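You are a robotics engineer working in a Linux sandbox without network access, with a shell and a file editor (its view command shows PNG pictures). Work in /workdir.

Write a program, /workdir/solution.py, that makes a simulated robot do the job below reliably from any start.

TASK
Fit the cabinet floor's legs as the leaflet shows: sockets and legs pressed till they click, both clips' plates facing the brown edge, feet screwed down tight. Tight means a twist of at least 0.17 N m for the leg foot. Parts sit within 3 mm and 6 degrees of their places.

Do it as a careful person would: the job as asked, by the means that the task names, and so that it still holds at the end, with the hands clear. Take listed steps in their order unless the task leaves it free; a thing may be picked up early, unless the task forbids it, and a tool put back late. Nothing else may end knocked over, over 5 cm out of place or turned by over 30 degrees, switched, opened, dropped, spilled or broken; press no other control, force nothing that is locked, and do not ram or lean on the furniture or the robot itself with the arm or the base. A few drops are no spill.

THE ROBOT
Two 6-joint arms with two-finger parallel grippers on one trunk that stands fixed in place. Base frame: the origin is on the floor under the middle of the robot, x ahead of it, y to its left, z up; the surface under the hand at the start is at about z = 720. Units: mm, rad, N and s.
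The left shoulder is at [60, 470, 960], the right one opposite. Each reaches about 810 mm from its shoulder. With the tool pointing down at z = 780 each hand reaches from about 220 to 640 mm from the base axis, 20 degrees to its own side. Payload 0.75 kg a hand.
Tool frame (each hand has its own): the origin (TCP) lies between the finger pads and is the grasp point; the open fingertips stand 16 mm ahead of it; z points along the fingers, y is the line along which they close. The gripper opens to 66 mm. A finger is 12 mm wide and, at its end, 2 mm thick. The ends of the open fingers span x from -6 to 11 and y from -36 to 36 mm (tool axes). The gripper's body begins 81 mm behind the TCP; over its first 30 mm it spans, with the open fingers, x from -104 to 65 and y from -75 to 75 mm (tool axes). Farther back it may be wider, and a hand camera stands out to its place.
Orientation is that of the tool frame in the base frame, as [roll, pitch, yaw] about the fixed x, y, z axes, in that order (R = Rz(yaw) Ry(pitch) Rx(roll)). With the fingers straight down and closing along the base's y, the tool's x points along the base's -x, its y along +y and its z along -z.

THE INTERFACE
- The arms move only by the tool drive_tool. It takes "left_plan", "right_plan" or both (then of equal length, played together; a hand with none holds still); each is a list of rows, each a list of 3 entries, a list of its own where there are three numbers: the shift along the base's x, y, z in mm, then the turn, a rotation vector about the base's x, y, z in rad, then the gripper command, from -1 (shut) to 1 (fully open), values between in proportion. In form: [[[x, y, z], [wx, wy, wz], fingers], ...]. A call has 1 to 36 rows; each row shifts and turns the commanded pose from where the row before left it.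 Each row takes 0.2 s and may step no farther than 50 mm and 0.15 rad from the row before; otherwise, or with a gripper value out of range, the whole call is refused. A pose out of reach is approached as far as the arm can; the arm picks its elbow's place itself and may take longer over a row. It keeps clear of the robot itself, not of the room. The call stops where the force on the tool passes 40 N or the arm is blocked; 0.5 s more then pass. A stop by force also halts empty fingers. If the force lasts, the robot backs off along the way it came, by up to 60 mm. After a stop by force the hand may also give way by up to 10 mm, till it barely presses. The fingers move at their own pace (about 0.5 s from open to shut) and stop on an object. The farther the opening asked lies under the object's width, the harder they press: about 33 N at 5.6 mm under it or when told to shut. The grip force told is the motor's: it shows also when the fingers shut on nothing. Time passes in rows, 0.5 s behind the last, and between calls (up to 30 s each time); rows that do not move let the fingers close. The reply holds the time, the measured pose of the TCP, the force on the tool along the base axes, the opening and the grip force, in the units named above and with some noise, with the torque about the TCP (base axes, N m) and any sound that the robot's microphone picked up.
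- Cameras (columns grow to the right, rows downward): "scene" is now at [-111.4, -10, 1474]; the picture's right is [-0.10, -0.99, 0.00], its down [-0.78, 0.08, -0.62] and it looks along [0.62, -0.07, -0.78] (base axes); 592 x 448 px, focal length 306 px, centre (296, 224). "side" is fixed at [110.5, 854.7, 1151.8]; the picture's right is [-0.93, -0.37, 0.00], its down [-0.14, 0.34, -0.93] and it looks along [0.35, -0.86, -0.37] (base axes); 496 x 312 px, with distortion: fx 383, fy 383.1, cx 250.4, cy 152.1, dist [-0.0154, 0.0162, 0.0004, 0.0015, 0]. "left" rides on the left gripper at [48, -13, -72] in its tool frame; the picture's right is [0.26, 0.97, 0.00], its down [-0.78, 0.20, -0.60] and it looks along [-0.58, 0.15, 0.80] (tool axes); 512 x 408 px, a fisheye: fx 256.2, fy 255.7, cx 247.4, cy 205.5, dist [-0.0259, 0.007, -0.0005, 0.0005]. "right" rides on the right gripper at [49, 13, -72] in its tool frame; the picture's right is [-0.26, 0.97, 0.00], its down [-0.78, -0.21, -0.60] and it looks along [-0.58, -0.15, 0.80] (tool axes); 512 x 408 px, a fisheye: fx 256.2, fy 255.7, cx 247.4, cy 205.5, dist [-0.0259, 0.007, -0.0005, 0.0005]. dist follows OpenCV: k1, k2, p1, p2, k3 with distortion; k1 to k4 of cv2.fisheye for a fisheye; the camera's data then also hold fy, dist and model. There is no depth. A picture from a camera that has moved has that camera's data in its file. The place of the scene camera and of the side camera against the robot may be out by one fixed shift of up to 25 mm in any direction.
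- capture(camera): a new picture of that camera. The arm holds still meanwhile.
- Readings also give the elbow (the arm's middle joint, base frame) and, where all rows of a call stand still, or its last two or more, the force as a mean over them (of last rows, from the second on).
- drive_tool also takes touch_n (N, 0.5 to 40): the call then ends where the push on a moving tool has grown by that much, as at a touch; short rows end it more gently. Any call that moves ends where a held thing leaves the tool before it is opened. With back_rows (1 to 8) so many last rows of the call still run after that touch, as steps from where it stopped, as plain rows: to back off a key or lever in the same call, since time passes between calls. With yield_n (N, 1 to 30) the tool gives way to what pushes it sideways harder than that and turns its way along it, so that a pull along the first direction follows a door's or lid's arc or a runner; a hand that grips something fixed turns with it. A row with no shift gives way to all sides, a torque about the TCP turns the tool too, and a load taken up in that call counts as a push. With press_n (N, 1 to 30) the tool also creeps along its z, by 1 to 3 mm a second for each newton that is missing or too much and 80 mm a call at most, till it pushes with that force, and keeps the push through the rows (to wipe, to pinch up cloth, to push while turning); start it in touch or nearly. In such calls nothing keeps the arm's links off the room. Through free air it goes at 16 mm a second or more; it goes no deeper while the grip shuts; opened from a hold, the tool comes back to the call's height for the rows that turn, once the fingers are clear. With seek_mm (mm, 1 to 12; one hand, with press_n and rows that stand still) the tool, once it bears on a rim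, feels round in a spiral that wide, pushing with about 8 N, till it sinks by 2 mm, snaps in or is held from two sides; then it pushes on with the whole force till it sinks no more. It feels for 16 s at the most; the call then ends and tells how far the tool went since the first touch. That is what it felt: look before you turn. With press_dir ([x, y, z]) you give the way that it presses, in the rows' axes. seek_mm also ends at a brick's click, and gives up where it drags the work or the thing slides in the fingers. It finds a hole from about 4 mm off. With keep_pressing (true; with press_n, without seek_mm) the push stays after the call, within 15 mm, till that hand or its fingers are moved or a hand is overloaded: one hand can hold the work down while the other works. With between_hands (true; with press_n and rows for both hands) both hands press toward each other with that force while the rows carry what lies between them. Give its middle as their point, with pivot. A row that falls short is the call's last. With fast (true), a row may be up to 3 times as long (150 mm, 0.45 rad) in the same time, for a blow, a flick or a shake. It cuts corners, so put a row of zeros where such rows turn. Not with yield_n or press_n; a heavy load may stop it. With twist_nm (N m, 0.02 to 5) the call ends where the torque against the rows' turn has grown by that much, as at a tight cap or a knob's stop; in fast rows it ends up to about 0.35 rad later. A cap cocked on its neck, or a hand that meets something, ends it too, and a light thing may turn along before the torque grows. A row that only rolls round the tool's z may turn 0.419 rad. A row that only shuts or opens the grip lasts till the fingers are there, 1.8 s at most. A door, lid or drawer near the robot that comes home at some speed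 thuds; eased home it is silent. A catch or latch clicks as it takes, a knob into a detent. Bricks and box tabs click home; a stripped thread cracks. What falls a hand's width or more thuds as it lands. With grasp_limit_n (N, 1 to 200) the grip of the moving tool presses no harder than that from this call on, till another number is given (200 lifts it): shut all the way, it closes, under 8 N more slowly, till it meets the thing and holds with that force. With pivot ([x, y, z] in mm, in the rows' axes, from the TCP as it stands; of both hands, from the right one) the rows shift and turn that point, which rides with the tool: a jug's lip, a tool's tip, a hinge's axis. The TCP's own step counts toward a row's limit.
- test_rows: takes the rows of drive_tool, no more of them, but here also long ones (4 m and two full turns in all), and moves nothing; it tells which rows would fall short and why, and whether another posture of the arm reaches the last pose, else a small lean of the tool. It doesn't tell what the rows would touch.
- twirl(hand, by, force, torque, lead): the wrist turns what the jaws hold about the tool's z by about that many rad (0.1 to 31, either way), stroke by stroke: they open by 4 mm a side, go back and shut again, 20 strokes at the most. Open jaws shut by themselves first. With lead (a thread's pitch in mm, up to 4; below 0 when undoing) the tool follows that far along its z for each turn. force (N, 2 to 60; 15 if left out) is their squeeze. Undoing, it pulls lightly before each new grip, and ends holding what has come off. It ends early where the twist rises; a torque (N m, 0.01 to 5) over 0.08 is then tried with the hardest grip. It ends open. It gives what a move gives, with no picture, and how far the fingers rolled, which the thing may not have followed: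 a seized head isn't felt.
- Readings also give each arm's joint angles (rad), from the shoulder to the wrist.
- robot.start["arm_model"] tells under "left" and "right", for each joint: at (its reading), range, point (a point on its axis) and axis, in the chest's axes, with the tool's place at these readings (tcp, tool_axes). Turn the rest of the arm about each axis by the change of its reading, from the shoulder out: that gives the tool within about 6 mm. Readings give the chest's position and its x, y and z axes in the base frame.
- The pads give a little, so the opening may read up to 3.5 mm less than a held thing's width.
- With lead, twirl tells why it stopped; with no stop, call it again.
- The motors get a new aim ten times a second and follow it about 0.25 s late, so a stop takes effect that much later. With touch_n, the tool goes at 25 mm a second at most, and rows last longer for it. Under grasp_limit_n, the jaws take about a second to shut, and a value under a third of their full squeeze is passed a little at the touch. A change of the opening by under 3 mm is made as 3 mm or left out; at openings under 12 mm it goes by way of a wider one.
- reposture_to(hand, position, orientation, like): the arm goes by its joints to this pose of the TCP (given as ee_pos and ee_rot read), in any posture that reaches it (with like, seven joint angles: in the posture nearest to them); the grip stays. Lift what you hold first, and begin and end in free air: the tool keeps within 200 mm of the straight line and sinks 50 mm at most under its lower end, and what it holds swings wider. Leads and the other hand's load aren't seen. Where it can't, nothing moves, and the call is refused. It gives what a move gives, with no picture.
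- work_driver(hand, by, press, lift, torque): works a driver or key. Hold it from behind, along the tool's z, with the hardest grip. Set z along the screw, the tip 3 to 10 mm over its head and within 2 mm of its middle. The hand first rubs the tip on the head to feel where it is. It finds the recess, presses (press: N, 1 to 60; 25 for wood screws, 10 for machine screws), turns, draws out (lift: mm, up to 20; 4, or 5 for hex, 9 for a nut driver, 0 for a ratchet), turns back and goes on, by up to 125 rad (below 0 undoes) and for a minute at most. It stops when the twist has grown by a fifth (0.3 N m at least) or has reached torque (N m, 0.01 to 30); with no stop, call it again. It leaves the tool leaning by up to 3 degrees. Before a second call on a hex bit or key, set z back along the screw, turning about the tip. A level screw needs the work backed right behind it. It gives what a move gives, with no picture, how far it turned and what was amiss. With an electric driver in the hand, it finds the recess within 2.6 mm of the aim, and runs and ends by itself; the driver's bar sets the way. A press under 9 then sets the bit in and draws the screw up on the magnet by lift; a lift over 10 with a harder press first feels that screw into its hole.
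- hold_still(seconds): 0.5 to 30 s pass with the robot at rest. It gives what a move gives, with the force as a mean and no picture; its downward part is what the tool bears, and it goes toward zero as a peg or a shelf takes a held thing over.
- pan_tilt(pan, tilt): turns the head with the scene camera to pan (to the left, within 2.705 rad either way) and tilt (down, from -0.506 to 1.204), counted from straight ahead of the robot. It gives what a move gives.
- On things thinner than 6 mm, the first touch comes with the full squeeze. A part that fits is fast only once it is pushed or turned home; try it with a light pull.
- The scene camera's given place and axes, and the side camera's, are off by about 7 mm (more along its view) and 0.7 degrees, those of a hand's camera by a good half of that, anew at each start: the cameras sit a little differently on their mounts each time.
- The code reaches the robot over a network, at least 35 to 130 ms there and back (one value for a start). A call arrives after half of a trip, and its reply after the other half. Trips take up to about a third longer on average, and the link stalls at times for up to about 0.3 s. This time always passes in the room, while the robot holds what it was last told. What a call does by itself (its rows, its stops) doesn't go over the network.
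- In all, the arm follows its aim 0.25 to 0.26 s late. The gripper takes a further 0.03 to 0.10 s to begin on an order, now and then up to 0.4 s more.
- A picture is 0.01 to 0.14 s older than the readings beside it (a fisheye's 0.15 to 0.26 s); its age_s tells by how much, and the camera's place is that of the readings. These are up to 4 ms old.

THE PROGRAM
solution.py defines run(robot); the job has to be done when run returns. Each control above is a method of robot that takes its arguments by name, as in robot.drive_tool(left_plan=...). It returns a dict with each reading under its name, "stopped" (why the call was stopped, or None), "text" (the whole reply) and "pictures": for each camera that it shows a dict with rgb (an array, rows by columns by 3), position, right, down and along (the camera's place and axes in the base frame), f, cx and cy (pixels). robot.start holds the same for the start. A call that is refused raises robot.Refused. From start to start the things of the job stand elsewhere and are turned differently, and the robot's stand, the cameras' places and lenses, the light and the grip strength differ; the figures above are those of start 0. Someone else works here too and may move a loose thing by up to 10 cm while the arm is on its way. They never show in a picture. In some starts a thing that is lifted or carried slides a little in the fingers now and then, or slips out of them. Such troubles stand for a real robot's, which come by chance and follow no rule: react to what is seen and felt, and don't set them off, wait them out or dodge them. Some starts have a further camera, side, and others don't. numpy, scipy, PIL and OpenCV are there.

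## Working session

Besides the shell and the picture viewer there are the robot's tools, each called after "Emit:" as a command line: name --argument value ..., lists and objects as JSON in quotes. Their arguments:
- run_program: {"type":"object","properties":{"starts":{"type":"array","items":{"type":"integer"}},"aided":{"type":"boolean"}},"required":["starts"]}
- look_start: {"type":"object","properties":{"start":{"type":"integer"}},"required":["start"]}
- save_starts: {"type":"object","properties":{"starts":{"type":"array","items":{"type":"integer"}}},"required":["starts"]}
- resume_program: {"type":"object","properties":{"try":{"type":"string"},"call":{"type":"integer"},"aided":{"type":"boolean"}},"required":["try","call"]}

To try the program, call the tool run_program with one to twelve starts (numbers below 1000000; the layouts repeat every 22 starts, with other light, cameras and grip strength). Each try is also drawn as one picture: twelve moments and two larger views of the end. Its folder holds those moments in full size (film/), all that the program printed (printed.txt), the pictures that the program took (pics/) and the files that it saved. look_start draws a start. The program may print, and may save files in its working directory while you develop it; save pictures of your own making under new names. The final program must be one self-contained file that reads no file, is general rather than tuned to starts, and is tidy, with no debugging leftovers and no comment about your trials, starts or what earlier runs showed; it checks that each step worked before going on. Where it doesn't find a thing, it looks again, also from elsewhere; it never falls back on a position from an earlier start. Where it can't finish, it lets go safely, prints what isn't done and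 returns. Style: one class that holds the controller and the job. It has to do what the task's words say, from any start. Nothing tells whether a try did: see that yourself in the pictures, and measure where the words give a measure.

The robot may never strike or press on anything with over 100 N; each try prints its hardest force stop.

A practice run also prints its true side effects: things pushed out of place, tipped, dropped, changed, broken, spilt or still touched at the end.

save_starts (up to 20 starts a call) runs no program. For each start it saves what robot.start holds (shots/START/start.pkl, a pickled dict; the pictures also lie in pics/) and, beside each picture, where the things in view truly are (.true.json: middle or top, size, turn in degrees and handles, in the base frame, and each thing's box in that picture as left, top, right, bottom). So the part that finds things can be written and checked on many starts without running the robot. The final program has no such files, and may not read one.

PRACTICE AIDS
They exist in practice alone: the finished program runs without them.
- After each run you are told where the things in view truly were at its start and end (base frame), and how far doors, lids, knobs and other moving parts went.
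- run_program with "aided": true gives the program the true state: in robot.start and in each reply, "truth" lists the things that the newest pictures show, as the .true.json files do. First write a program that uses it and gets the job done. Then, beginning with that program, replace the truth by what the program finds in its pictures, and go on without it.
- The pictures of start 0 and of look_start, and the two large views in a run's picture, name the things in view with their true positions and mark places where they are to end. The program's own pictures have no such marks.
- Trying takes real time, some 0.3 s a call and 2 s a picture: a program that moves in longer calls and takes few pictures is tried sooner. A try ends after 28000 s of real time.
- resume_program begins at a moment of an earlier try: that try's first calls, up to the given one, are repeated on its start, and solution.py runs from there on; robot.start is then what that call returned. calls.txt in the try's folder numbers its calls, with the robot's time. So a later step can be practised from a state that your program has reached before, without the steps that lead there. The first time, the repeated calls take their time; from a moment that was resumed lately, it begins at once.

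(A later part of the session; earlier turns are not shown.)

```bash
cd /workdir && cat src/g_job.py
```

```text
    # ------------------------------------------------------------ handling parts

    def pick(self, route):
        """Takes a part. Returns False if it turns out to lie otherwise than the plan assumed."""
        arm, part = route.arm, route.part
        kind, planned = part.kind, part.T
        self.park(self.other(arm))
        arm.grip = route.opening
        part.misses.append(planned @ route.grasp)
        self.travel(arm, planned @ route.grasp @ pose(-STAND_OFF * Z))
        part.quality = min(part.quality, 1.)
        view = self.take_stock(arm)
        if not self.is_loose(part) or part.kind is not kind:
            self.last_seen = [planned[:3, 3]]
            return False
        if kind is SOCKET and not part.known:
            part.T = pose(part.T[:3, 3], swing(planned[:3, 2], part.T[:3, 2]) @ planned[:3, :3])
        fit = fit_pose([view], kind, part.T, [3, 3, 3, 4 * DEG, 4 * DEG, 4 * DEG], (8, 5, 3, 2, 2))
        if fit.score < 0.4:
            part.quality = 0.5
            return False
        part.T, part.quality = fit.T, max(part.quality, WELL_SEEN)
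        goal, change = part.T @ route.grasp, difference(part.T, planned)
        if (norm(change[:3]) > 12 or norm(change[3:]) > 12 * DEG or np.isinf(self.strain(arm, goal))
                or self.room(self.obstacles(without=part), [goal, goal @ pose(-15 * Z)], route.opening).min() < -3 - part.leeway):
            return False
        self.glide(arm, goal @ pose(-28 * Z))
        if self.settle(arm, goal, 1.1, 3) > 6:
            self.let_go(arm, route.opening, 40)
            return False
        self.set_fingers(arm, 0, grasp_limit_n=200)
        if not route.width - 4.5 < arm.opening < route.width + 2:
            part.quality = 0.5
            self.let_go(arm, route.opening)
            return False
        self.loose = [other for other in self.loose if other is not part]
        arm.held = altered(part, T=inverse(route.grasp), width=route.width, firm=route.firm, known=part.known * (kind is LEG))
        arm.clicked = False
        self.glide(arm, shifted(self.tool(arm), 40 * Z))
        return True

    def let_go(self, arm, opening, back=STAND_OFF):
        """Opens the fingers and draws the hand back along them."""
        arm.held = None
        self.set_fingers(arm, opening)
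        self.glide(arm, self.tool(arm) @ pose(-back * Z), 2)

    def check_hold(self, arm):
        """Takes a picture and finds how the held part lies in the fingers, where it may have slid."""
        view, held = self.look(arm), arm.held
        own, shape = altered(view, T=arm.mount), close_up(held.kind)
        spread = np.diag([4, 0.8, 4, 1.5 * DEG, 6 * DEG, 1.5 * DEG]) ** 2
        spread[3:, 3:] += np.outer(held.T[:3, 2], held.T[:3, 2]) * (6 * DEG * (held.kind is CLIP)) ** 2
        fit = fit_pose([own], shape, held.T, spread, (10, 7, 5, 3, 2, 2))
        slides = [np.array([x, 0, z, 0, pitch * DEG, 0]) for x, z, pitch in product((-6, 0, 6), (-6, 0, 6), (-14, 0, 14))]
        rival = max((fit_pose([own], shape, nudged(held.T, slide), spread, (12, 8, 5, 3, 2, 2)) for slide in slides),
                    key=lambda fit: fit.score)
        fit = rival if rival.score > fit.score + 0.05 else fit
        if fit.score > 0.3:
            held.T = fit.T
        hide(view, apply(view.tool @ held.T, held.kind.skin[::2] * 1.04))
        return view

    def put_down(self, route):
        """Lays the held part down."""
        arm, part = route.arm, route.arm.held
        self.travel(arm, shifted(route.goal @ inverse(part.T), 22 * Z))
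        self.check_hold(arm)
        goal = route.goal @ inverse(part.T)
        self.settle(arm, shifted(goal, 4 * Z), 1.5, 2)
        self.glide(arm, shifted(goal, -0.5 * Z), 2)
        self.loose.append(loose_part(part.kind, self.tool(arm) @ part.T, 0.8, part.known))
        self.last_seen = [route.goal[:3, 3]]
        self.let_go(arm, part.width + 14)
        self.take_stock(arm)

    def plan_showing(self, arm):
        """Where the other hand can see the held socket side on against the white floor.

        Returns, for each spin of the socket, this hand's pose, the other's as close by as it may come, and their cost.
        """
        viewer, held, obstacles = self.other(arm), arm.held, self.obstacles()
        shown = np.array([pose(axes=turn(262 * DEG * Y)) @ spun(spin * DEG) @ inverse(held.T) for spin in FINE_ROUND])
        seeing = np.array([pose(axes=turn(16 * DEG * Y)) @ pose(-apply(viewer.mount, distance * SIGHT))
                           for distance in range(165, 256, 10)])
        steps = np.sum([self.room(solid_set([(HAND_SPACE, T)]), shown, arm.opening, held) < -4 for T in seeing[:-1]], 0)
        seeing, best = seeing[steps], (np.inf, None)
        for spot, heading, slope in product(FLOOR_SPOTS[:10], (90, 70, 50), (40, 55)):
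            axes = pointing(arm.side * heading * DEG, slope * DEG)
            stage = pose(apply(self.floor, spot) - axes[:, 2] * 70 / np.cos(slope * DEG), axes)
            costs = self.strain(arm, stage @ shown) + self.strain(viewer, stage @ seeing) + steps / 4 + (spot[1] / 120) ** 2
            if np.sort(costs)[5] < best[0]:
                costs[self.room(obstacles, stage @ shown, arm.opening, held) < 10] = np.inf
                costs[self.room(obstacles, stage @ seeing, FULL_OPENING) < 10] = np.inf
                best = min(best, (np.sort(costs)[5], (stage @ shown, stage @ seeing, costs)), key=lambda option: option[0])
        return best[1]

    def find_pegs(self, arm):
        """Shows the held socket to the other hand's camera to see where its pegs are. Returns whether they were seen."""
        viewer, held = self.other(arm), arm.held
        self.check_hold(arm)
        showing = self.plan_showing(arm)
        if not showing:
            return False
        shown, seeing, costs = showing
        preference = 0.3 * np.abs(self.posture(arm, shown)[:, 5] - arm.q[5])
        for attempt in range(4):
            choice = (costs + preference).argmin()
            self.travel(arm, shown[choice])
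            self.travel(viewer, seeing[choice])
            view = self.look(viewer)
            self.park(viewer)
            pegs = sight_pegs(view, self.tool(arm) @ held.T)
            held.T = held.T @ spun(pegs.spin)
            if pegs.clear and pegs.doubt < (1.4 + 0.3 * attempt) * DEG:
                held.known = 1.
                break
            line = np.einsum('nij,j->ni', shown[:, :3, :3], held.T[:3, 1])
            askew = np.arccos(np.abs(line @ unit(shown[choice][:3, 3] - view.T[:3, 3])))
            preference, costs[choice] = ((askew - 45 * DEG) / (15 * DEG)) ** 2, np.inf
        return held.known > 0

    # ------------------------------------------------------------ fitting

    def locate_floor(self, view):
        """The floor's pose as a picture shows it, or as last known. The floor may slide a little as it is worked on."""
        fit = self.sight_floor(view, rough=False)
        if fit.score < 0.6:
            fit = max(fit, fit_pose([view], self.assembly(), self.floor, [10, 10, 3, DEG, DEG, 3 * DEG], (24, 16, 10, 6, 4, 3, 2)),
                      key=lambda fit: fit.score)
        if fit.score < 0.45 and fit.count > 100:
            fit = max(fit, self.sight_floor(view, rough=True), key=lambda fit: fit.score - 0.15 * (fit.count < 80))
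        if fit.score < (0.45 if fit.count >= 25 else 0.65):
            return self.floor
        slide = difference(fit.T, self.floor) * [1, 1, 0, 0, 0, 1]
        if fit.score > 0.65 and norm(slide[:2]) + 150 * abs(slide[5]) > 3:
            self.floor = nudged(self.floor, slide)
        return fit.T

    def over(self, arm, seat, height):
        """The tool's pose at which the held part is at a height above a seat."""
        return shifted(seat, height * Z) @ inverse(arm.held.T)

    def height_over(self, arm, seat):
        return (self.tool(arm) @ arm.held.T - seat)[2, 3]

    def align(self, place, spin):
        """Hovers over a place, and returns the pose that the held part will have in it; None if that is out of reach."""
        arm, hover = place.arm, place.kind.entry + 7
        seat = self.floor @ place.local @ spin
        for _ in range(4):
            self.glide(arm, self.over(arm, seat, hover), 2)
            seat = self.locate_floor(self.check_hold(arm)) @ place.local @ spin
            if np.isinf(self.strain(arm, self.over(arm, seat, hover))):
                return None
            change = difference(self.over(arm, seat, hover), self.tool(arm))
            if norm(change[:3]) < 4 and norm(change[3:]) < 2.5 * DEG:
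                break
        return seat

    def push(self, arm, axes, force):
        """Pushes the held part straight down from where it is, keeping it set along these axes."""
        middle = apply(self.tool(arm), arm.held.T[:3, 3])
        return self.bear(arm, self.over(arm, pose(middle, axes), 0), -force * Z, middle)

    def is_upright(self, arm):
        """Takes a picture, and returns whether the held part still stands upright in the fingers."""
        return angle_between((self.check_hold(arm).tool @ arm.held.T)[:3, 2], Z) < 8 * DEG

    def enter(self, arm, seat):
        """Lowers the held part from just above its place. Returns whether it went in."""
        kind = arm.held.kind

        def depth():
            return kind.entry - self.height_over(arm, seat)

        self.sink(arm, 7, 7)
        for hopeless in (-2, 1.2):
            if hopeless < depth() < kind.bite + 0.2:
                self.sink(arm, 3, 3)
        if depth() > kind.bite or kind is CLIP or kind is FOOT:
            return depth() > kind.bite - 0.9 * (kind is FOOT)
        self.feel_in(arm)
        return depth() > kind.bite - 1.2 and self.is_upright(arm) and depth() > kind.bite - 1.2

    def insert(self, place, spin):
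        """Sets the held part into its place. Returns the pose that it will have at home, or None if it doesn't go in."""
        arm, kind = place.arm, place.kind
        self.travel(arm, self.over(arm, self.floor @ place.local @ spin, kind.entry + 24), 0)
        for offset in ((0, 0), (0, 0), (0.9, 0), (-0.9, 0), (0, 0.9), (0, -0.9))[:1 if kind is SOCKET else 2 if kind is LEG else 6]:
            seat = self.align(place, spin)
            if seat is None:
                break
            seat = shifted(seat, [*offset, 0])
            self.home_in(arm, self.over(arm, seat, kind.entry + 2.5), apply(arm.held.T, kind.skin[:, 2].min() * Z))
            if self.enter(arm, seat):
                return seat
            self.push(arm, seat[:3, :3], 0)
        return None

    def back_out(self, arm, seat):
        """Lifts the held part off a place that it didn't go home in, and takes a wider look at the floor."""
        self.follow(arm, self.line(arm, shifted(self.tool(arm), (arm.held.kind.entry + 20 - self.height_over(arm, seat)) * Z), 3))
        self.travel(arm, self.tool(arm) @ pose(-STAND_OFF * Z))
        self.locate_floor(self.check_hold(arm))

    def press_home(self, arm, seat):
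        """Presses the held part down, harder and harder, till it clicks; if it doesn't, again with a slight lean."""
        held, across = arm.held, self.tool(arm)[:3, 1]
        if self.height_over(arm, seat) > 8:
            seat = pose([*apply(self.tool(arm), held.T[:3, 3])[:2], seat[2, 3]], seat[:3, :3])
            self.follow(arm, self.line(arm, self.over(arm, seat, 5), 3))
        for lean in (0 * Z, 0 * Z, across, -across, np.cross(across, Z), np.cross(Z, across)):
            axes = turn(2.5 * DEG * lean) @ seat[:3, :3]
            for force in (6, 11, 16, 21, 26, 30, 34, 37):
                if arm.clicked or self.height_over(arm, seat) < -5 or self.push(arm, axes, force)['stopped']:
                    break
            self.push(arm, seat[:3, :3], 0)
            if arm.clicked:
                return True
            if not self.is_upright(arm) or self.height_over(arm, seat) > held.kind.entry:
                return False
        return held.kind is SOCKET and self.height_over(arm, seat) < 2.5

    def slide_down(self, arm, seat):
        """Slides the held clip down its leg till it is on the socket."""
        for height in (38, 26, 14, 5, 0.5):
            self.follow(arm, self.line(arm, self.over(arm, seat, height), 3))
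            if self.height_over(arm, seat) > height + 6:
                return False
        return True

    def inspect(self, place):
        """Takes a picture of a place. Returns whether its part is in it."""
        view = self.look(place.arm)
        seat = self.locate_floor(view) @ place.local
        fit = fit_pose([view], close_up(place.kind), seat, [2, 2, 4, 3 * DEG, 3 * DEG, 6 * DEG], (10, 6, 4, 3, 2, 2))
        return fit.score > 0.25 and norm(fit.T[:3, 3] - seat[:3, 3]) < 6

    def vacate(self, place):
        """Notes that a place's part has come off and lies near it."""
        place.filled, place.done, place.turned = False, False, 0
        self.last_seen = [apply(self.floor, place.local[:3, 3])]

    def fit_held(self, place):
        """Fits the part in the hand to its place. Returns False if the part has to be taken anew."""
        arm, kind = place.arm, place.kind
        for _ in range(4 if kind is SOCKET else 2):
            if kind is SOCKET and not arm.held.known and not self.find_pegs(arm):
                return False
            route = self.plan_fitting(arm.held, place)
            if route is None:
                return False
            seat = self.insert(place, inverse(self.floor @ place.local) @ route.goal)
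            if seat is not None and (kind is FOOT or (self.slide_down if kind is CLIP else self.press_home)(arm, seat)):
                break
            self.back_out(arm, route.goal)
            if kind is SOCKET:
                arm.held.known = 0
            elif kind is LEG and seat is not None:
                self.note_open_end(arm.held, -0.8)  # only the closed end clicks
        else:
            return False
        place.filled, place.done = True, kind is not FOOT
        if kind is FOOT:
            return True
        self.let_go(arm, arm.held.width + 13, 70 if kind is CLIP else STAND_OFF)
        if kind is CLIP:
            self.square_clip(place)
        elif not self.inspect(place):
            self.vacate(place)
        return True

    # ------------------------------------------------------------ screwing

    def sweep(self, place, hold):
        """The headings of the foot between which a hold can turn it clockwise in one stroke."""
        arm, middle = place.arm, self.floor @ place.local
        radial = heading_of(middle[:3, 3] - arm.shoulder) - heading_of(middle[:, 0]) - heading_of(hold[:, 1]) + np.pi / 2
        angles = radial + np.arange(90, -91, -5) * DEG
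        poses = np.array([middle @ spun(angle) @ hold for angle in angles])
        fine = (self.room(self.obstacles(without=place), poses, FULL_OPENING) > 2) & (self.strain(arm, poses) < 1.5)
        fine &= self.strain(arm, shifted(poses, FOOT.entry * Z)) < 1.5
        fine &= self.posture(arm, poses)[:, 2] > LEAST_BEND + 5 * DEG
        runs = np.split(angles, np.flatnonzero(np.diff(fine)) + 1)[int(not fine[0])::2]
        return max(((run[0], run[-1]) for run in runs), key=lambda ends: ends[0] - ends[1], default=(0, 0))

    def orbit(self, arm, axis, hold, start, end, sink=0., step=0.1, **options):
        """Takes the tool round the z of a pose."""
        count = int(abs(end - start) / step) + 1
        poses = [axis @ pose(-sink * share * Z) @ spun(start + (end - start) * share) @ hold
                 for share in np.arange(1, count + 1) / count]
        return self.follow(arm, self.posture(arm, np.array(poses)), **options)

    def sight_foot(self, place, foot):
        """Takes a picture, and returns the seat of a foot that stands in its leg and how far the foot is off it."""
        view = self.look(place.arm)
        fit = fit_pose([view], FOOT, foot, [2, 2, 3, DEG, DEG, DEG], (12, 8, 5, 3, 2, 2))
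        foot = fit.T if fit.score > 0.4 else foot
        hide(view, apply(foot, FOOT.skin[::2] * 1.04))
        seat = self.locate_floor(view) @ place.local
        return seat, apply(inverse(seat), foot[:3, 3])

    def grip_foot(self, place, start, hold, force):
        """Closes the fingers on a foot that stands in its leg. Returns the pose at which they closed."""
        arm, upright = place.arm, hold[2, 2] < -0.999
        error = difference(self.tool(arm), start)[:3]
        across = abs(error @ start[:3, 1])
        if (norm(error[:2]) if upright else across) > 0.9 or norm(error) > 2.2:
            if across > 8 or norm(error) > 25 or self.home_in(arm, start, apply(inverse(hold), 8 * Z), 0.6, 5) > 5:
                raise RuntimeError('the fingers are not round the foot')
        start = self.tool(arm) if upright else start
        self.set_fingers(arm, 0, grasp_limit_n=force)
        if abs(arm.opening - 48.5) > 3:
            if arm.opening < 36:
                self.vacate(place)
            raise RuntimeError('the foot is not where it should be')
        return start

    def release_foot(self, arm):
        """Takes the push off a foot, and then the fingers."""
        self.bear(arm, self.tool(arm), 0 * Z, self.tool(arm)[:3, 3])
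        self.set_fingers(arm, 62)

    def stroke(self, place, foot, hold, first, last, gently):
        """Grips the foot, turns it, lets go and turns back. Returns the angle turned and whether the twist ended it.

        The hand bears down as it turns, so that a sideways pull can't lever the socket off the floor.
        """
        arm, start = place.arm, spun(first) @ hold
        axis = self.grip_foot(place, foot @ start, hold, 25) @ inverse(start)
        self.bear(arm, self.tool(arm), -STEADYING * Z, axis[:3, 3])
        grip = inverse(axis @ spun(first)) @ self.tool(arm)
        reply = self.orbit(arm, axis, grip, first, last, LEAD * (first - last), 0.05 if gently else 0.1,
                           push=STEADYING, twist_nm=TIGHT)
        angle = wrap(-heading_of((inverse(axis @ spun(first)) @ self.tool(arm) @ inverse(grip))[:, 0]) - 1.5) + 1.5
        self.release_foot(arm)
        self.orbit(arm, shifted(axis, -LEAD * angle * Z), hold, first - angle, first, rest=2)
        return angle, bool(reply['stopped'])

    def press_down(self, place, foot, seat, hold):
        """Presses on a tight foot, to set its socket flat on the floor again if the turning has rocked it."""
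        arm = place.arm
        for _ in range(3):
            self.grip_foot(place, foot @ hold, hold, 200)
            goal = shifted(self.tool(arm), (seat - foot)[:3, 3] * [1, 1, 0])
            for force in (14, 22, 28, 33, 37):
                if self.bear(arm, goal, -force * Z, seat[:3, 3])['stopped'] or force > 25 and arm.clicked:
                    break
            self.release_foot(arm)
            seat, offset = self.sight_foot(place, foot)
            if norm(offset[:2]) < 2.2 and arm.clicked:
                break
            foot = seat @ pose(offset)
        return norm(offset) < 4.5

    def screw_down(self, place):
        """Turns a foot that stands in its leg, stroke by stroke, till it is down and tight."""
        arm, holds = place.arm, [grasp(8, 0, lean * DEG, PAD * [lean > 0, 1, 1]) for lean in range(0, 46, 5)]
        sweeps = [self.sweep(place, hold) for hold in holds]
        choice = np.argmax([first - last - 7.5 * DEG * k - 9 * (first - last < 30 * DEG) for k, (first, last) in enumerate(sweeps)])
        (first, last), hold = sweeps[choice], holds[choice]
        foot, stops = self.floor @ place.local @ pose(LEAD * max(THREAD - place.turned, 0) * Z), 0
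        self.let_go(arm, FULL_OPENING, 35)
        self.travel(arm, foot @ spun(first) @ hold @ pose(-35 * Z), 1)
        self.glide(arm, foot @ spun(first) @ hold, 2)
        arm.clicked = True
        for _ in range(int(2 * THREAD / max(first - last, 0.5))):
            seat, offset = self.sight_foot(place, foot)
            foot = seat @ pose(offset * [0.6, 0.6, 1])
            if stops >= (2 if place.turned > 0.96 * THREAD else 4):
                place.done = offset[2] < 3.5 and self.press_down(place, foot, seat, spun(first) @ hold)
                break
            if min(self.posture(arm, foot @ spun(end) @ hold)[2] for end in (first, last)) < LEAST_BEND:
                break
            angle, stopped = self.stroke(place, foot, hold, first, last, place.turned + first - last > 0.9 * THREAD)
            stops = 0 if not stopped else stops + 1 if angle < 25 * DEG else 1
            foot, place.turned = shifted(foot, -LEAD * angle * Z), place.turned + angle
        self.let_go(arm, FULL_OPENING, 45)

    # ------------------------------------------------------------ turning the clips

    def sight_clip(self, place):
        """Takes a picture, and returns a fitted clip's place and how far the clip is turned from it (None if unseen)."""
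        view = self.look(place.arm)
        seat = self.locate_floor(view) @ place.local
        spread = [1.5, 1.5, 1.5, 1.5 * DEG, 1.5 * DEG, 8 * DEG]
        fit = max((fit_pose([view], CLIP, seat @ spun(spin * DEG), spread, (8, 5, 3, 2, 2)) for spin in range(-40, 41, 8)),
                  key=lambda fit: fit.score)
        spin = heading_of((inverse(seat) @ fit.T)[:, 0])
        return pose(fit.T[:3, 3], seat[:3, :3]), spin if fit.score > 0.4 else None

    def square_clip(self, place):
        """Turns a fitted clip by its plate till that faces the brown edge. Returns whether it does."""
        arm, hold = place.arm, PLATE @ grasp(1, 0, 35 * DEG)
        self.park(self.other(arm))
        arm.grip = 56
        self.travel(arm, self.floor @ place.local @ hold @ pose(-35 * Z))
        for attempt in range(7):
            seat, spin = self.sight_clip(place)
            if attempt == 6 or spin is not None and abs(spin) < (1.8 + 0.25 * attempt) * DEG:
                break
            if spin is None:
                self.travel(arm, self.floor @ place.local @ spun((-1) ** attempt * 15 * DEG) @ hold @ pose(-(45 + 5 * attempt) * Z))
                continue
            self.glide(arm, seat @ spun(spin) @ hold @ pose(-20 * Z))
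            self.glide(arm, seat @ spun(spin) @ hold)
            self.home_in(arm, seat @ spun(spin) @ hold, PAD)
            self.set_fingers(arm, 0, grasp_limit_n=8)
            self.orbit(arm, seat, inverse(seat @ spun(spin)) @ self.tool(arm), spin, 0, step=0.02, rest=2)
            self.let_go(arm, 56, 35)
        return spin is not None and abs(spin) < 5 * DEG

    # ------------------------------------------------------------ the job

    def advance(self, place):
        """Takes one step toward filling a place. Returns False if no way is left."""
        kind = place.kind
        holder = next((arm for arm in self.arms if arm.held), None)
        if place.filled:
            self.screw_down(place)
        elif holder:
            if not (holder is place.arm and self.fit_held(place)):
                route = self.plan_put(holder, holder.held, place)
                if route is None:
                    return False
                self.put_down(route)
        else:
            self.clear_doubts()
            if self.shortfall([kind]):
                self.search([kind])
            route = self.plan_next(place)
            if route is None:
                return False
            if kind is LEG and route.part.known < SURE and route.part.looks < 2:
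                self.examine(route.part, route.part.looks)
                route.part.looks += 1
            else:
                self.pick(route)
        return True

    def recover(self):
        """Brings the hands into the open after a setback."""
        for arm in self.arms:
            if not arm.parked:
                if not arm.held:
                    self.set_fingers(arm, FULL_OPENING)
                self.glide(arm, shifted(self.tool(arm), 45 * Z))

    def set_up(self):
        for arm in self.arms:
            self.park(arm)
        if not self.find_floor():
            return False
        for arm in self.arms:
            self.park(self.other(arm))
            if not self.calibrate(arm):
                return False
        self.search(thorough=True)
        return True

    def persist(self, place, step):
        """Repeats a step of the work on a place till the place is done or no way is left."""
        for _ in range(24):
            try:
                if place.done or not step(place):
                    break
            except (RuntimeError, self.robot.Refused) as setback:
                print(f'Setback: {setback}.')
                self.recover()
        return place.done

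    def finish_clip(self, place):
        place.done = self.square_clip(place)
        return False

    def stand_down(self):
        """Lays down whatever is still held and parks the arms."""
        for arm in self.arms:
            if arm.held:
                spot = apply(self.floor, -(self.tool(arm)[2, :3] @ apply(arm.held.T, arm.held.kind.skin).T).min() * Z)
                self.travel(arm, pose(spot + 25 * Z, self.tool(arm)[:3, :3]))
                self.glide(arm, pose(spot, self.tool(arm)[:3, :3]), 2)
                self.let_go(arm, FULL_OPENING)
            self.park(arm)

    def fit_all(self, kind):
        """Fills all places of a kind, going round them again with a fresh look at the parts if one is left over."""
        for _ in range(3):
            if all([self.persist(place, self.advance) for place in self.places if place.kind is kind]):
                return True
            for part in self.loose:
                part.quality, part.looks = min(part.quality, 0.6 if part.kind is kind else 1), 0
        return False

    def run(self):
        if self.set_up() and all(self.fit_all(kind) for kind in KINDS):
            for place in self.places:
                if place.kind is CLIP:
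                    place.done = False
                    self.persist(place, self.finish_clip)
        self.stand_down()
        left = [place.kind.name for place in self.places if not place.done]
        print('Not done: ' + ', '.join(left) if left else 'All parts are fitted.')
```

```bash
cd /workdir && cat src/d_control.py
```

```text
# ---------------------------------------------------------------- the controller and the job

FLOOR_Z = 750.
FULL_OPENING, STAND_OFF = 66., 55.
WELL_SEEN, SURE = 1.15, 0.45
LEAD, THREAD, TIGHT, STEADYING = 3 / (2 * np.pi), 3.45 * 2 * np.pi, 0.27, 13
SIGHT = unit([0, -0.37, 1])
RUN_UP = np.array([0.7, 2.3, 1.2, 0.8, 1.3, 0.9]) * DEG
MOST_TRIM = np.array([2, 2, 4, 4, 4, 4]) * DEG
HOME = np.array([0.35, -0.55, 1.75, 0, 1.6, 0])
SURVEYS = (((-150, 100, 0), (-150, 400, 0), (-80, 520, 90), (130, 500, 90), (170, 330, 0), (0, 400, -90), (0, 250, -90),
            (20, 90, 0)),
           ((40, 60, -45), (-170, 40, 0), (-170, 250, 20), (-130, 470, 0), (20, 520, 0), (0, 330, 0), (190, 470, 0),
            (170, 270, -60)))
FLOOR_SPOTS = np.array(list(product((-65, -15, 35), (-80, -40, 0, 40, 80), [0.])))
BOARD_SPOTS = np.array([(x, y * side, BOARD_LEVEL) for x, y in ((-70, 330), (-10, 300), (-5, 375), (55, 330)) for side in (1, -1)])


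class LegFitter:

    def __init__(self, robot):
        self.robot = robot
        self.arms = [self.make_arm('left', 1), self.make_arm('right', -1)]
        self.floor = self.rough_floor = None
        self.sightings, self.calibration = [], np.zeros(30)
        self.leaflet, self.loose, self.last_seen = None, [], []
        self.places = [Record(kind=kind, hole=hole, local=pose(HOLES[hole] + kind.seat * Z), arm=self.arms[hole % 2],
                              filled=False, done=False, turned=0)
                       for kind in KINDS for hole in (3, 1, 2, 0) if kind is not CLIP or HOLES[hole, 0] < 0]
        self.take_in(robot.start)

    def make_arm(self, name, side):
        start = self.robot.start
        shoulder = np.round(np.add(start['arm_model'][name]['point'][1], start['chest position']))
        camera = Rotation.from_matrix([[0.256 * side, -0.776, -0.5765], [0.9667, 0.2055 * side, 0.1527 * side],
                                       [0, -0.5963, 0.8028]]).as_matrix()
        mount = pose([48.8, -13 * side, -72.1], camera)
        return Record(name=name, side=side, shoulder=shoulder, mount=mount, nominal_mount=mount, fingers=None,
                      offsets=np.zeros(6), lead=np.zeros(6), grip=FULL_OPENING, held=None, clicked=False,
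                      parked=False, casts=[])

    # ------------------------------------------------------------ moving

    def take_in(self, reply):
        for arm in self.arms:
            axes = Rotation.from_euler('xyz', reply[arm.name + '_ee_rot']).as_matrix()
            arm.q = solve(arm.shoulder, pose(reply[arm.name + '_ee_pos'], axes))
            arm.force = np.array(reply[arm.name + '_ft_force'], float)
            arm.opening = float(reply[arm.name + '_opening'])
        return reply

    def tool(self, arm):
        """Where the tool truly is, as far as the calibration knows."""
        return forward(arm.shoulder, arm.q + arm.offsets)

    def posture(self, arm, T):
        """The joint readings at which the tool has this pose."""
        return solve(arm.shoulder, T) - arm.offsets

    def strain(self, arm, T):
        """How awkward a tool pose is for the arm (for each of an array of them); inf where it must not go."""
        q, span = self.posture(arm, T), norm(wrist_span(arm.shoulder, T))
        slack = np.stack([(q[..., 2] - LEAST_BEND) / (26 * DEG), (span - 200) / 60, (q[..., 4] - 0.24) / 0.3,
                          (2.3 - np.abs(q[..., 3])) / 0.8, (q - JOINT_LOW).min(-1) / 0.3, (JOINT_HIGH - q).min(-1) / 0.3])
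        return np.where(slack.min(0) < 0, np.inf, (np.maximum(1 - slack, 0) ** 2).sum(0))

    def drive(self, arm, rows, **options):
        arm.parked = False
        for first in range(0, len(rows), 36):
            before = self.tool(arm)
            reply = self.take_in(self.robot.drive_tool(**{arm.name + '_plan': rows[first:first + 36]}, **options))
            heard = reply.get('heard') or ''
            arm.clicked = 'snap' in heard or arm.clicked and 'pop' not in heard
            if arm.held and (arm.opening < arm.held.width - 8 or 'left the tool' in (reply['stopped'] or '')):
                self.last_seen, name = [self.tool(arm)[:3, 3], before[:3, 3]], arm.held.kind.name
                arm.held, arm.lead = None, np.zeros(6)
                raise RuntimeError(f'the {name} slipped out of the fingers')
            if reply['stopped']:
                break
        return reply

    def rows_between(self, arm, aim, goal, count=1):
        """Rows, count or more, that take the commanded joints straight from one aim to another."""
        while True:
            poses = [forward(arm.shoulder, q) for q in np.linspace(aim, goal, count + 1)]
            steps = np.array([difference(b, a) for a, b in zip(poses, poses[1:])])
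            excess = max(norm(steps[:, :3]).max() / 36, norm(steps[:, 3:]).max() / 0.13,
                         np.abs(goal - aim).max() / count / 0.13)
            if excess <= 1:
                return [[s[:3].tolist(), s[3:].tolist(), arm.grip / FULL_OPENING * 2 - 1] for s in steps]
            count = int(count * excess) + 1

    def still(self, arm, count=1):
        return [[[0, 0, 0], [0, 0, 0], arm.grip / FULL_OPENING * 2 - 1]] * count

    def follow(self, arm, postures, rest=1, push=0, **options):
        """Drives through postures, with each joint's command leading it by its play, its droop and a downward push."""
        start, lead = arm.q, np.clip(arm.lead, -PLAY, PLAY)
        reached, aim, rows = start, self.aim_of(arm), []
        for q in postures:
            moves = np.abs(q - reached) > 0.04 * DEG
            lead, reached = np.where(moves, np.sign(q - reached) * PLAY, lead), np.where(moves, q, reached)
            goal = reached - droop(arm.shoulder, q) + lead
            goal += bend(arm.shoulder, q, -push * Z, forward(arm.shoulder, q)[:3, 3])
            rows += self.rows_between(arm, aim, goal)
            aim = goal
        reply = self.drive(arm, rows + self.still(arm, rest), **options)
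        went = (np.abs(arm.q - start) > 0.25 * DEG) & (np.sign(arm.q - start) == np.sign(lead))
        behind = aim - arm.q + droop(arm.shoulder, arm.q)
        lead = behind if push else np.where(went, lead, np.clip(behind, -PLAY, PLAY))
        arm.lead = np.zeros(6) if reply['stopped'] else lead
        return reply

    def aim_of(self, arm):
        """The joints' present commands."""
        return arm.q - droop(arm.shoulder, arm.q) + arm.lead

    def steer(self, arm, stages, rest=1, **options):
        """Takes the joints' commands through stages, each an aim and the least number of rows to it. For use in touch."""
        aim, rows = self.aim_of(arm), []
        for goal, count in stages:
            rows += self.rows_between(arm, aim, goal, count)
            aim = goal
        reply = self.drive(arm, rows + self.still(arm, rest), **options)
        arm.lead = np.zeros(6) if reply['stopped'] else aim - arm.q + droop(arm.shoulder, arm.q)
        return reply

    def bear(self, arm, goal, force, at, count=3):
        """Aims at a pose while pushing at a point: each joint's command leads by as much as the force bends it."""
        q = self.posture(arm, goal)
        lead = bend(arm.shoulder, q, force, at)
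        return self.steer(arm, [(q - droop(arm.shoulder, q) + lead + PLAY * np.tanh(lead / PLAY), count)], 2)

    def home_in(self, arm, goal, tip, within=0.5, tries=7):
        """Comes down to a pose with slow run-ups, till a point of the tool is close to its mark.

        Each joint arrives the way it turns in a descent, so that the tool can go on down without swerving.
        """
        q = self.posture(arm, goal)
        way = np.where(self.posture(arm, shifted(goal, -Z)) < q, -1, 1)
        trim = np.zeros(6)
        for attempt in range(tries):
            aim = q - droop(arm.shoulder, q) + way * PLAY + trim
            back = aim - way * RUN_UP
            reply = self.steer(arm, [(np.where(np.arange(6) == 1, back, self.aim_of(arm)), 2), (back, 2), (aim, 9)])
            error = apply(self.tool(arm), tip) - apply(goal, tip)
            if reply['stopped'] or norm(error) > 18:
                raise RuntimeError(f'the {arm.name} hand does not get to its mark')
            if (norm(error[:2]) < within + 0.06 * attempt and abs(error[2]) < 1.4
                    and norm(difference(self.tool(arm), goal)[3:]) < 0.8 * DEG):
                break
            trim = np.clip(trim + max(0.85 ** (attempt + 1), 0.6) * (q - arm.q), -MOST_TRIM, MOST_TRIM)
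        return norm(error)

    def sink(self, arm, by, rows):
        """Lowers the commands, and with them the tool or its push."""
        q = self.posture(arm, shifted(self.tool(arm), -by * Z))
        return self.steer(arm, [(q - droop(arm.shoulder, q) + arm.lead, rows)])

    def feel_in(self, arm):
        """Pushes straight down, feeling round for the hole if the held part lands on its rim."""
        self.drive(arm, self.still(arm, 3), press_n=12, seek_mm=4, press_dir=[0, 0, -1])
        arm.lead = np.zeros(6)

    def line(self, arm, goal, step=10.):
        """Postures along the straight way to a pose."""
        start = self.tool(arm)
        way = difference(goal, start)
        count = int(max(norm(way[:3]), norm(way[3:]) * 200) / step) + 1
        return self.posture(arm, np.array([nudged(start, way * (k + 1) / count) for k in range(count)]))

    def glide(self, arm, goal, rest=1):
        return self.follow(arm, self.line(arm, goal), rest)

    def obstacles(self, without=None, hand=None):
        """All that the hand must keep clear of, but for one part or place; hand is the other tool's pose."""
        bodies = [(TRUNK, pose()), (BENCH, self.floor), ([self.leaflet.solid], self.floor @ self.leaflet.local)]
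        bodies += [] if hand is None else [(HAND_SPACE, hand)]
        bodies += [(place.kind.solids, self.floor @ place.local) for place in self.places
                   if place.filled and place is not without]
        return solid_set(bodies + [(part.kind.solids, part.T) for part in self.loose if part is not without])

    def room(self, obstacles, poses, opening, load=None):
        """The spare room around the hand, and what it holds, at each of some tool poses."""
        points, needed = hand_points(opening)
        if load is not None:
            points = np.r_[points, apply(load.T, load.kind.skin)]
            needed = np.r_[needed, np.zeros(len(load.kind.skin))]
        poses = np.asarray(poses)
        placed = points @ poses[:, :3, :3].transpose(0, 2, 1) + poses[:, None, :3, 3]
        return np.concatenate([(distances(obstacles, batch.reshape(-1, 3)).reshape(len(batch), -1) - needed).min(1)
                               for batch in np.array_split(placed, len(placed) // 12 + 1)])

    def travel(self, arm, goal, rest=2):
        """Goes to a pose in the open, lifting the arm at the shoulder no more than the way needs."""
        ends = np.array([arm.q, goal if np.ndim(goal) == 1 else self.posture(arm, goal)])
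        obstacles, best = self.obstacles(hand=self.tool(self.other(arm))), (-np.inf, None)

        def tools(postures):
            return [forward(arm.shoulder, q + arm.offsets) for q in postures]

        def room_at(postures):
            return self.room(obstacles, tools(postures), max(arm.opening, arm.grip), arm.held).min()

        where = np.array([T[:3, 3] - arm.shoulder for T in tools(ends)])
        wanted = np.array([min(room_at([q]) - 1, 18) for q in ends])
        for rise in (0, 25, 50, 75, 100, 130, 170, 220):
            lifted = ends.copy()
            lifted[:, 1] -= np.maximum(where[:, 2].min() + rise - where[:, 2], 0) / norm(where[:, :2])
            count = int(np.abs(lifted[1] - lifted[0]) @ [500, 500, 400, 150, 200, 100] / 20) + 2
            spare = min(room_at(np.linspace(ends[0], lifted[0], 6)) - wanted[0],
                        room_at(np.linspace(ends[1], lifted[1], 6)) - wanted[1],
                        room_at(np.linspace(*lifted, count)) - (wanted.min() if count < 5 else 16))
            if spare > best[0]:
                best = spare, lifted
            if spare >= 0:
                break
        way = [q for q, end in zip(best[1], ends) if norm(q - end) > 0.01 for _ in range(2)]
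        if self.follow(arm, way + [ends[1]], rest)['stopped']:
            raise RuntimeError(f'the {arm.name} arm was stopped on its way')

    def settle(self, arm, goal, within, tries):
        """Goes straight to a pose and corrects the tool till it is close or meets something. Returns how far off it stays."""
        free = arm.force
        self.glide(arm, goal)
        for attempt in range(tries + 1):
            error = difference(self.tool(arm), goal)
            error = np.hypot(norm(error[:3]), 60 * norm(error[3:]))
            if error < within or attempt == tries or norm(arm.force - free) > 11:
                return error
            self.follow(arm, [self.posture(arm, goal)])

    def set_fingers(self, arm, opening, **options):
        arm.grip = float(np.clip(opening, 0, FULL_OPENING))
        return self.drive(arm, self.still(arm), **options)

    def park(self, arm):
        if not arm.parked:
            home, arm.grip = HOME * [arm.side, 1, 1, 1, 1, 1], FULL_OPENING
            self.follow(arm, [home], rest=0) if self.floor is None else self.travel(arm, home, rest=0)
            arm.parked = True

    def other(self, arm):
        return self.arms[arm.side > 0]

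    # ------------------------------------------------------------ seeing

    def look(self, arm):
        """A picture from the hand's camera, with the fingers masked out."""
        view = make_view(self.robot.capture(camera=arm.name)['pictures'][arm.name])
        view.q, view.tool = arm.q, self.tool(arm)
        view.T = view.tool @ arm.mount
        view.bare = view.clear.copy()
        for side in (1, -1):
            for corners in finger_hulls(arm.opening, side):
                hide(view, apply(view.tool, corners))
        return view

    def find_mount(self, arm, view):
        """Finds how the camera sits on the hand from where it sees the open fingers."""
        shape = Record(outline=finger_outline, opening=arm.opening)
        bare = altered(view, clear=view.bare, T=arm.mount)
        spread = [6, 6, 6, 0.5 * DEG, 0.5 * DEG, 0.5 * DEG]
        fits = [fit_pose([bare], shape, pose((np.array(at) - 1) * 5.), spread, (12, 8, 5, 3, 2, 2), pose())
                for at in np.ndindex(3, 3, 3)]
        return max(fits, key=lambda fit: fit.score)

    def assembly(self):
        return floor_shape([(place.kind, place.local) for place in self.places if place.done])

    def sight_floor(self, view, rough):
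        """The floor's pose as this picture shows it."""
        shape = self.assembly()
        if not rough:
            return fit_pose([view], shape, self.floor, [4, 4, 4, DEG, DEG, DEG], (6, 4, 3, 2, 2))
        found = search_floor(view, self.floor, 60, np.arange(-9, 10, 3) * DEG)
        spread = [30, 30, 30, 6 * DEG, 6 * DEG, 6 * DEG]
        fits = [fit_pose([view], shape, start, spread, (reach, reach, 10, 7, 5, 3, 2, 2))
                for start in (found, self.floor) for reach in (10, 20)]
        return max(fits, key=lambda fit: fit.agrees.sum())

    def note_sighting(self, arm, view, fit):
        """Keeps a sight of the floor for the calibration, weighted by how well it fixes each direction."""
        lever = np.eye(6)
        lever[:3, 3:] = np.cross(fit.T[:3, 3] - view.T[:3, 3], np.eye(3))
        unmodelled = lever @ np.diag([0.7] * 3 + [0.15 * DEG] * 3) ** 2 @ lever.T
        covariance = np.linalg.inv(fit.information + np.diag([1e-3] * 3 + [50] * 3)) + unmodelled
        self.sightings.append(Record(arm=arm, q=view.q, seen=inverse(view.T) @ fit.T,
                                     weight=np.linalg.inv(np.linalg.cholesky(covariance))))

    def adjust(self):
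        """Fits the floor's pose, the joints' offsets and the cameras' mounts to all sightings."""
        spread = np.r_[15, 15, 1.5, 1e-6, 1e-6, 3 * DEG, ([2 * DEG] * 6 + [5] * 3 + [0.4 * DEG] * 3) * 2]

        def misfits(x):
            values = (x * spread).reshape(5, 6)
            self.floor, errors = nudged(self.rough_floor, values[0]), [x]
            for arm, offsets, mount in zip(self.arms, values[1::2], values[2::2]):
                arm.offsets, arm.mount = offsets, nudged(arm.nominal_mount, mount)
                if arm.fingers is not None:
                    errors.append(difference(arm.mount @ arm.fingers, pose()) / ([0.3] * 3 + [0.6 * DEG] * 3))
            for s in self.sightings:
                floor = forward(s.arm.shoulder, s.q + s.arm.offsets) @ s.arm.mount @ s.seen
                errors.append(s.weight @ difference(floor, self.floor))
            return np.concatenate(errors)

        self.calibration = least_squares(misfits, self.calibration, loss='soft_l1', f_scale=2., xtol=1e-4).x
        return misfits(self.calibration)

    def find_floor(self):
        """Finds the floor roughly with the scene camera, turning the head if need be."""
        level = pose([480, 0, FLOOR_Z])
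        for pan, tilt in ((0, 0.95), (0.3, 0.8), (-0.3, 0.8)):
            self.robot.pan_tilt(pan=pan, tilt=tilt)
            view = make_view(self.robot.capture(camera='scene')['pictures']['scene'])
            found = search_floor(view, level, 200, np.arange(-24, 25, 3) * DEG)
            fit = fit_pose([view], floor_shape(), found, [20, 20, 20, 0.7 * DEG, 0.7 * DEG, 3 * DEG], (6, 4, 3, 2, 2))
            if fit.score > 0.35:
                self.rough_floor = self.floor = pose([*fit.T[:2, 3], FLOOR_Z]) @ spun(heading_of(fit.T[:, 0]))
                self.find_leaflet(view, fit.T)
                return True
        return False

    def find_leaflet(self, view, floor):
        """Notes where the leaflet leans behind the floor; unless it is seen, a wider space is kept clear."""
        starts = [pose([172, y, -25], turn(-60 * DEG * Y)) for y in range(-80, 81, 16)]
        best = max((fit_pose([view], LEAFLET, floor @ start, [6, 12, 3, DEG, DEG, DEG], (5, 3, 2)) for start in starts),
                   key=lambda fit: fit.score)
        seen = best.score > 0.45
        half = 216 if seen else 280
        self.leaflet = Record(solid=block([-8, -half, -60], [305, half, 6]),
                              local=inverse(floor) @ best.T if seen else starts[5])

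    def calibrate(self, arm):
        """Looks at the floor from several postures to learn how the arm's readings are off."""
        good = 0
        for x, y, z, heading, lean in ((-50, 110, 110, -20, 0), (-60, 90, 70, 25, 25), (-70, 130, 60, -80, 35),
                                       (0, 140, 60, -20, 35), (-60, 150, 50, 70, 10), (-50, 100, 50, -110, 15),
                                       (10, 170, 90, -45, 25), (-90, 170, 45, 20, 45), (-80, 150, 130, -30, 0),
                                       (-100, 130, 80, 0, 15), (-70, 180, 80, -60, 10)):
            goal = self.floor @ pose([x, y * arm.side, z], pointing(heading * arm.side * DEG, lean * DEG))
            if np.isinf(self.strain(arm, goal)) or good >= 7:
                continue
            self.travel(arm, goal)
            view = self.look(arm)
            if arm.fingers is None:
                fingers = self.find_mount(arm, view)
                if fingers.score > 0.6:
                    arm.fingers = inverse(arm.mount) @ fingers.T
            fit = self.sight_floor(view, rough=good < 3)
            if fit.score > 0.5 and fit.count > 80:
                good += 1
                self.note_sighting(arm, view, fit)
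                self.adjust()
                arm.casts += colour_casts(view, fit.T)
        return good >= 4 and arm.fingers is not None

    def vantage(self, arm, target, distance, headings, leans, along):
        """The least awkward tool pose from which the camera sees a point above the fingers, or None.

        The first heading and lean are preferred, and so is a sight along a given line.
        """
        sight = arm.mount[:3, :3] @ SIGHT
        options = [(pointing(heading, lean), 0.3 * abs(wrap(heading - headings[0])) + 0.5 * abs(lean - leans[0]))
                   for heading in headings for lean in leans]
        poses = np.array([pose(target - axes @ (arm.mount[:3, 3] + distance * sight), axes) for axes, _ in options])
        costs, obstacles = self.strain(arm, poses) + [cost for _, cost in options], self.obstacles()
        if along is not None:
            costs -= 8 * np.minimum(np.abs(poses[:, :3, :3] @ sight @ along), 0.7)
        for k in np.argsort(costs)[:np.isfinite(costs).sum()]:
            if self.room(obstacles, [poses[k]], FULL_OPENING)[0] > 12:
                return poses[k]
        return None
```

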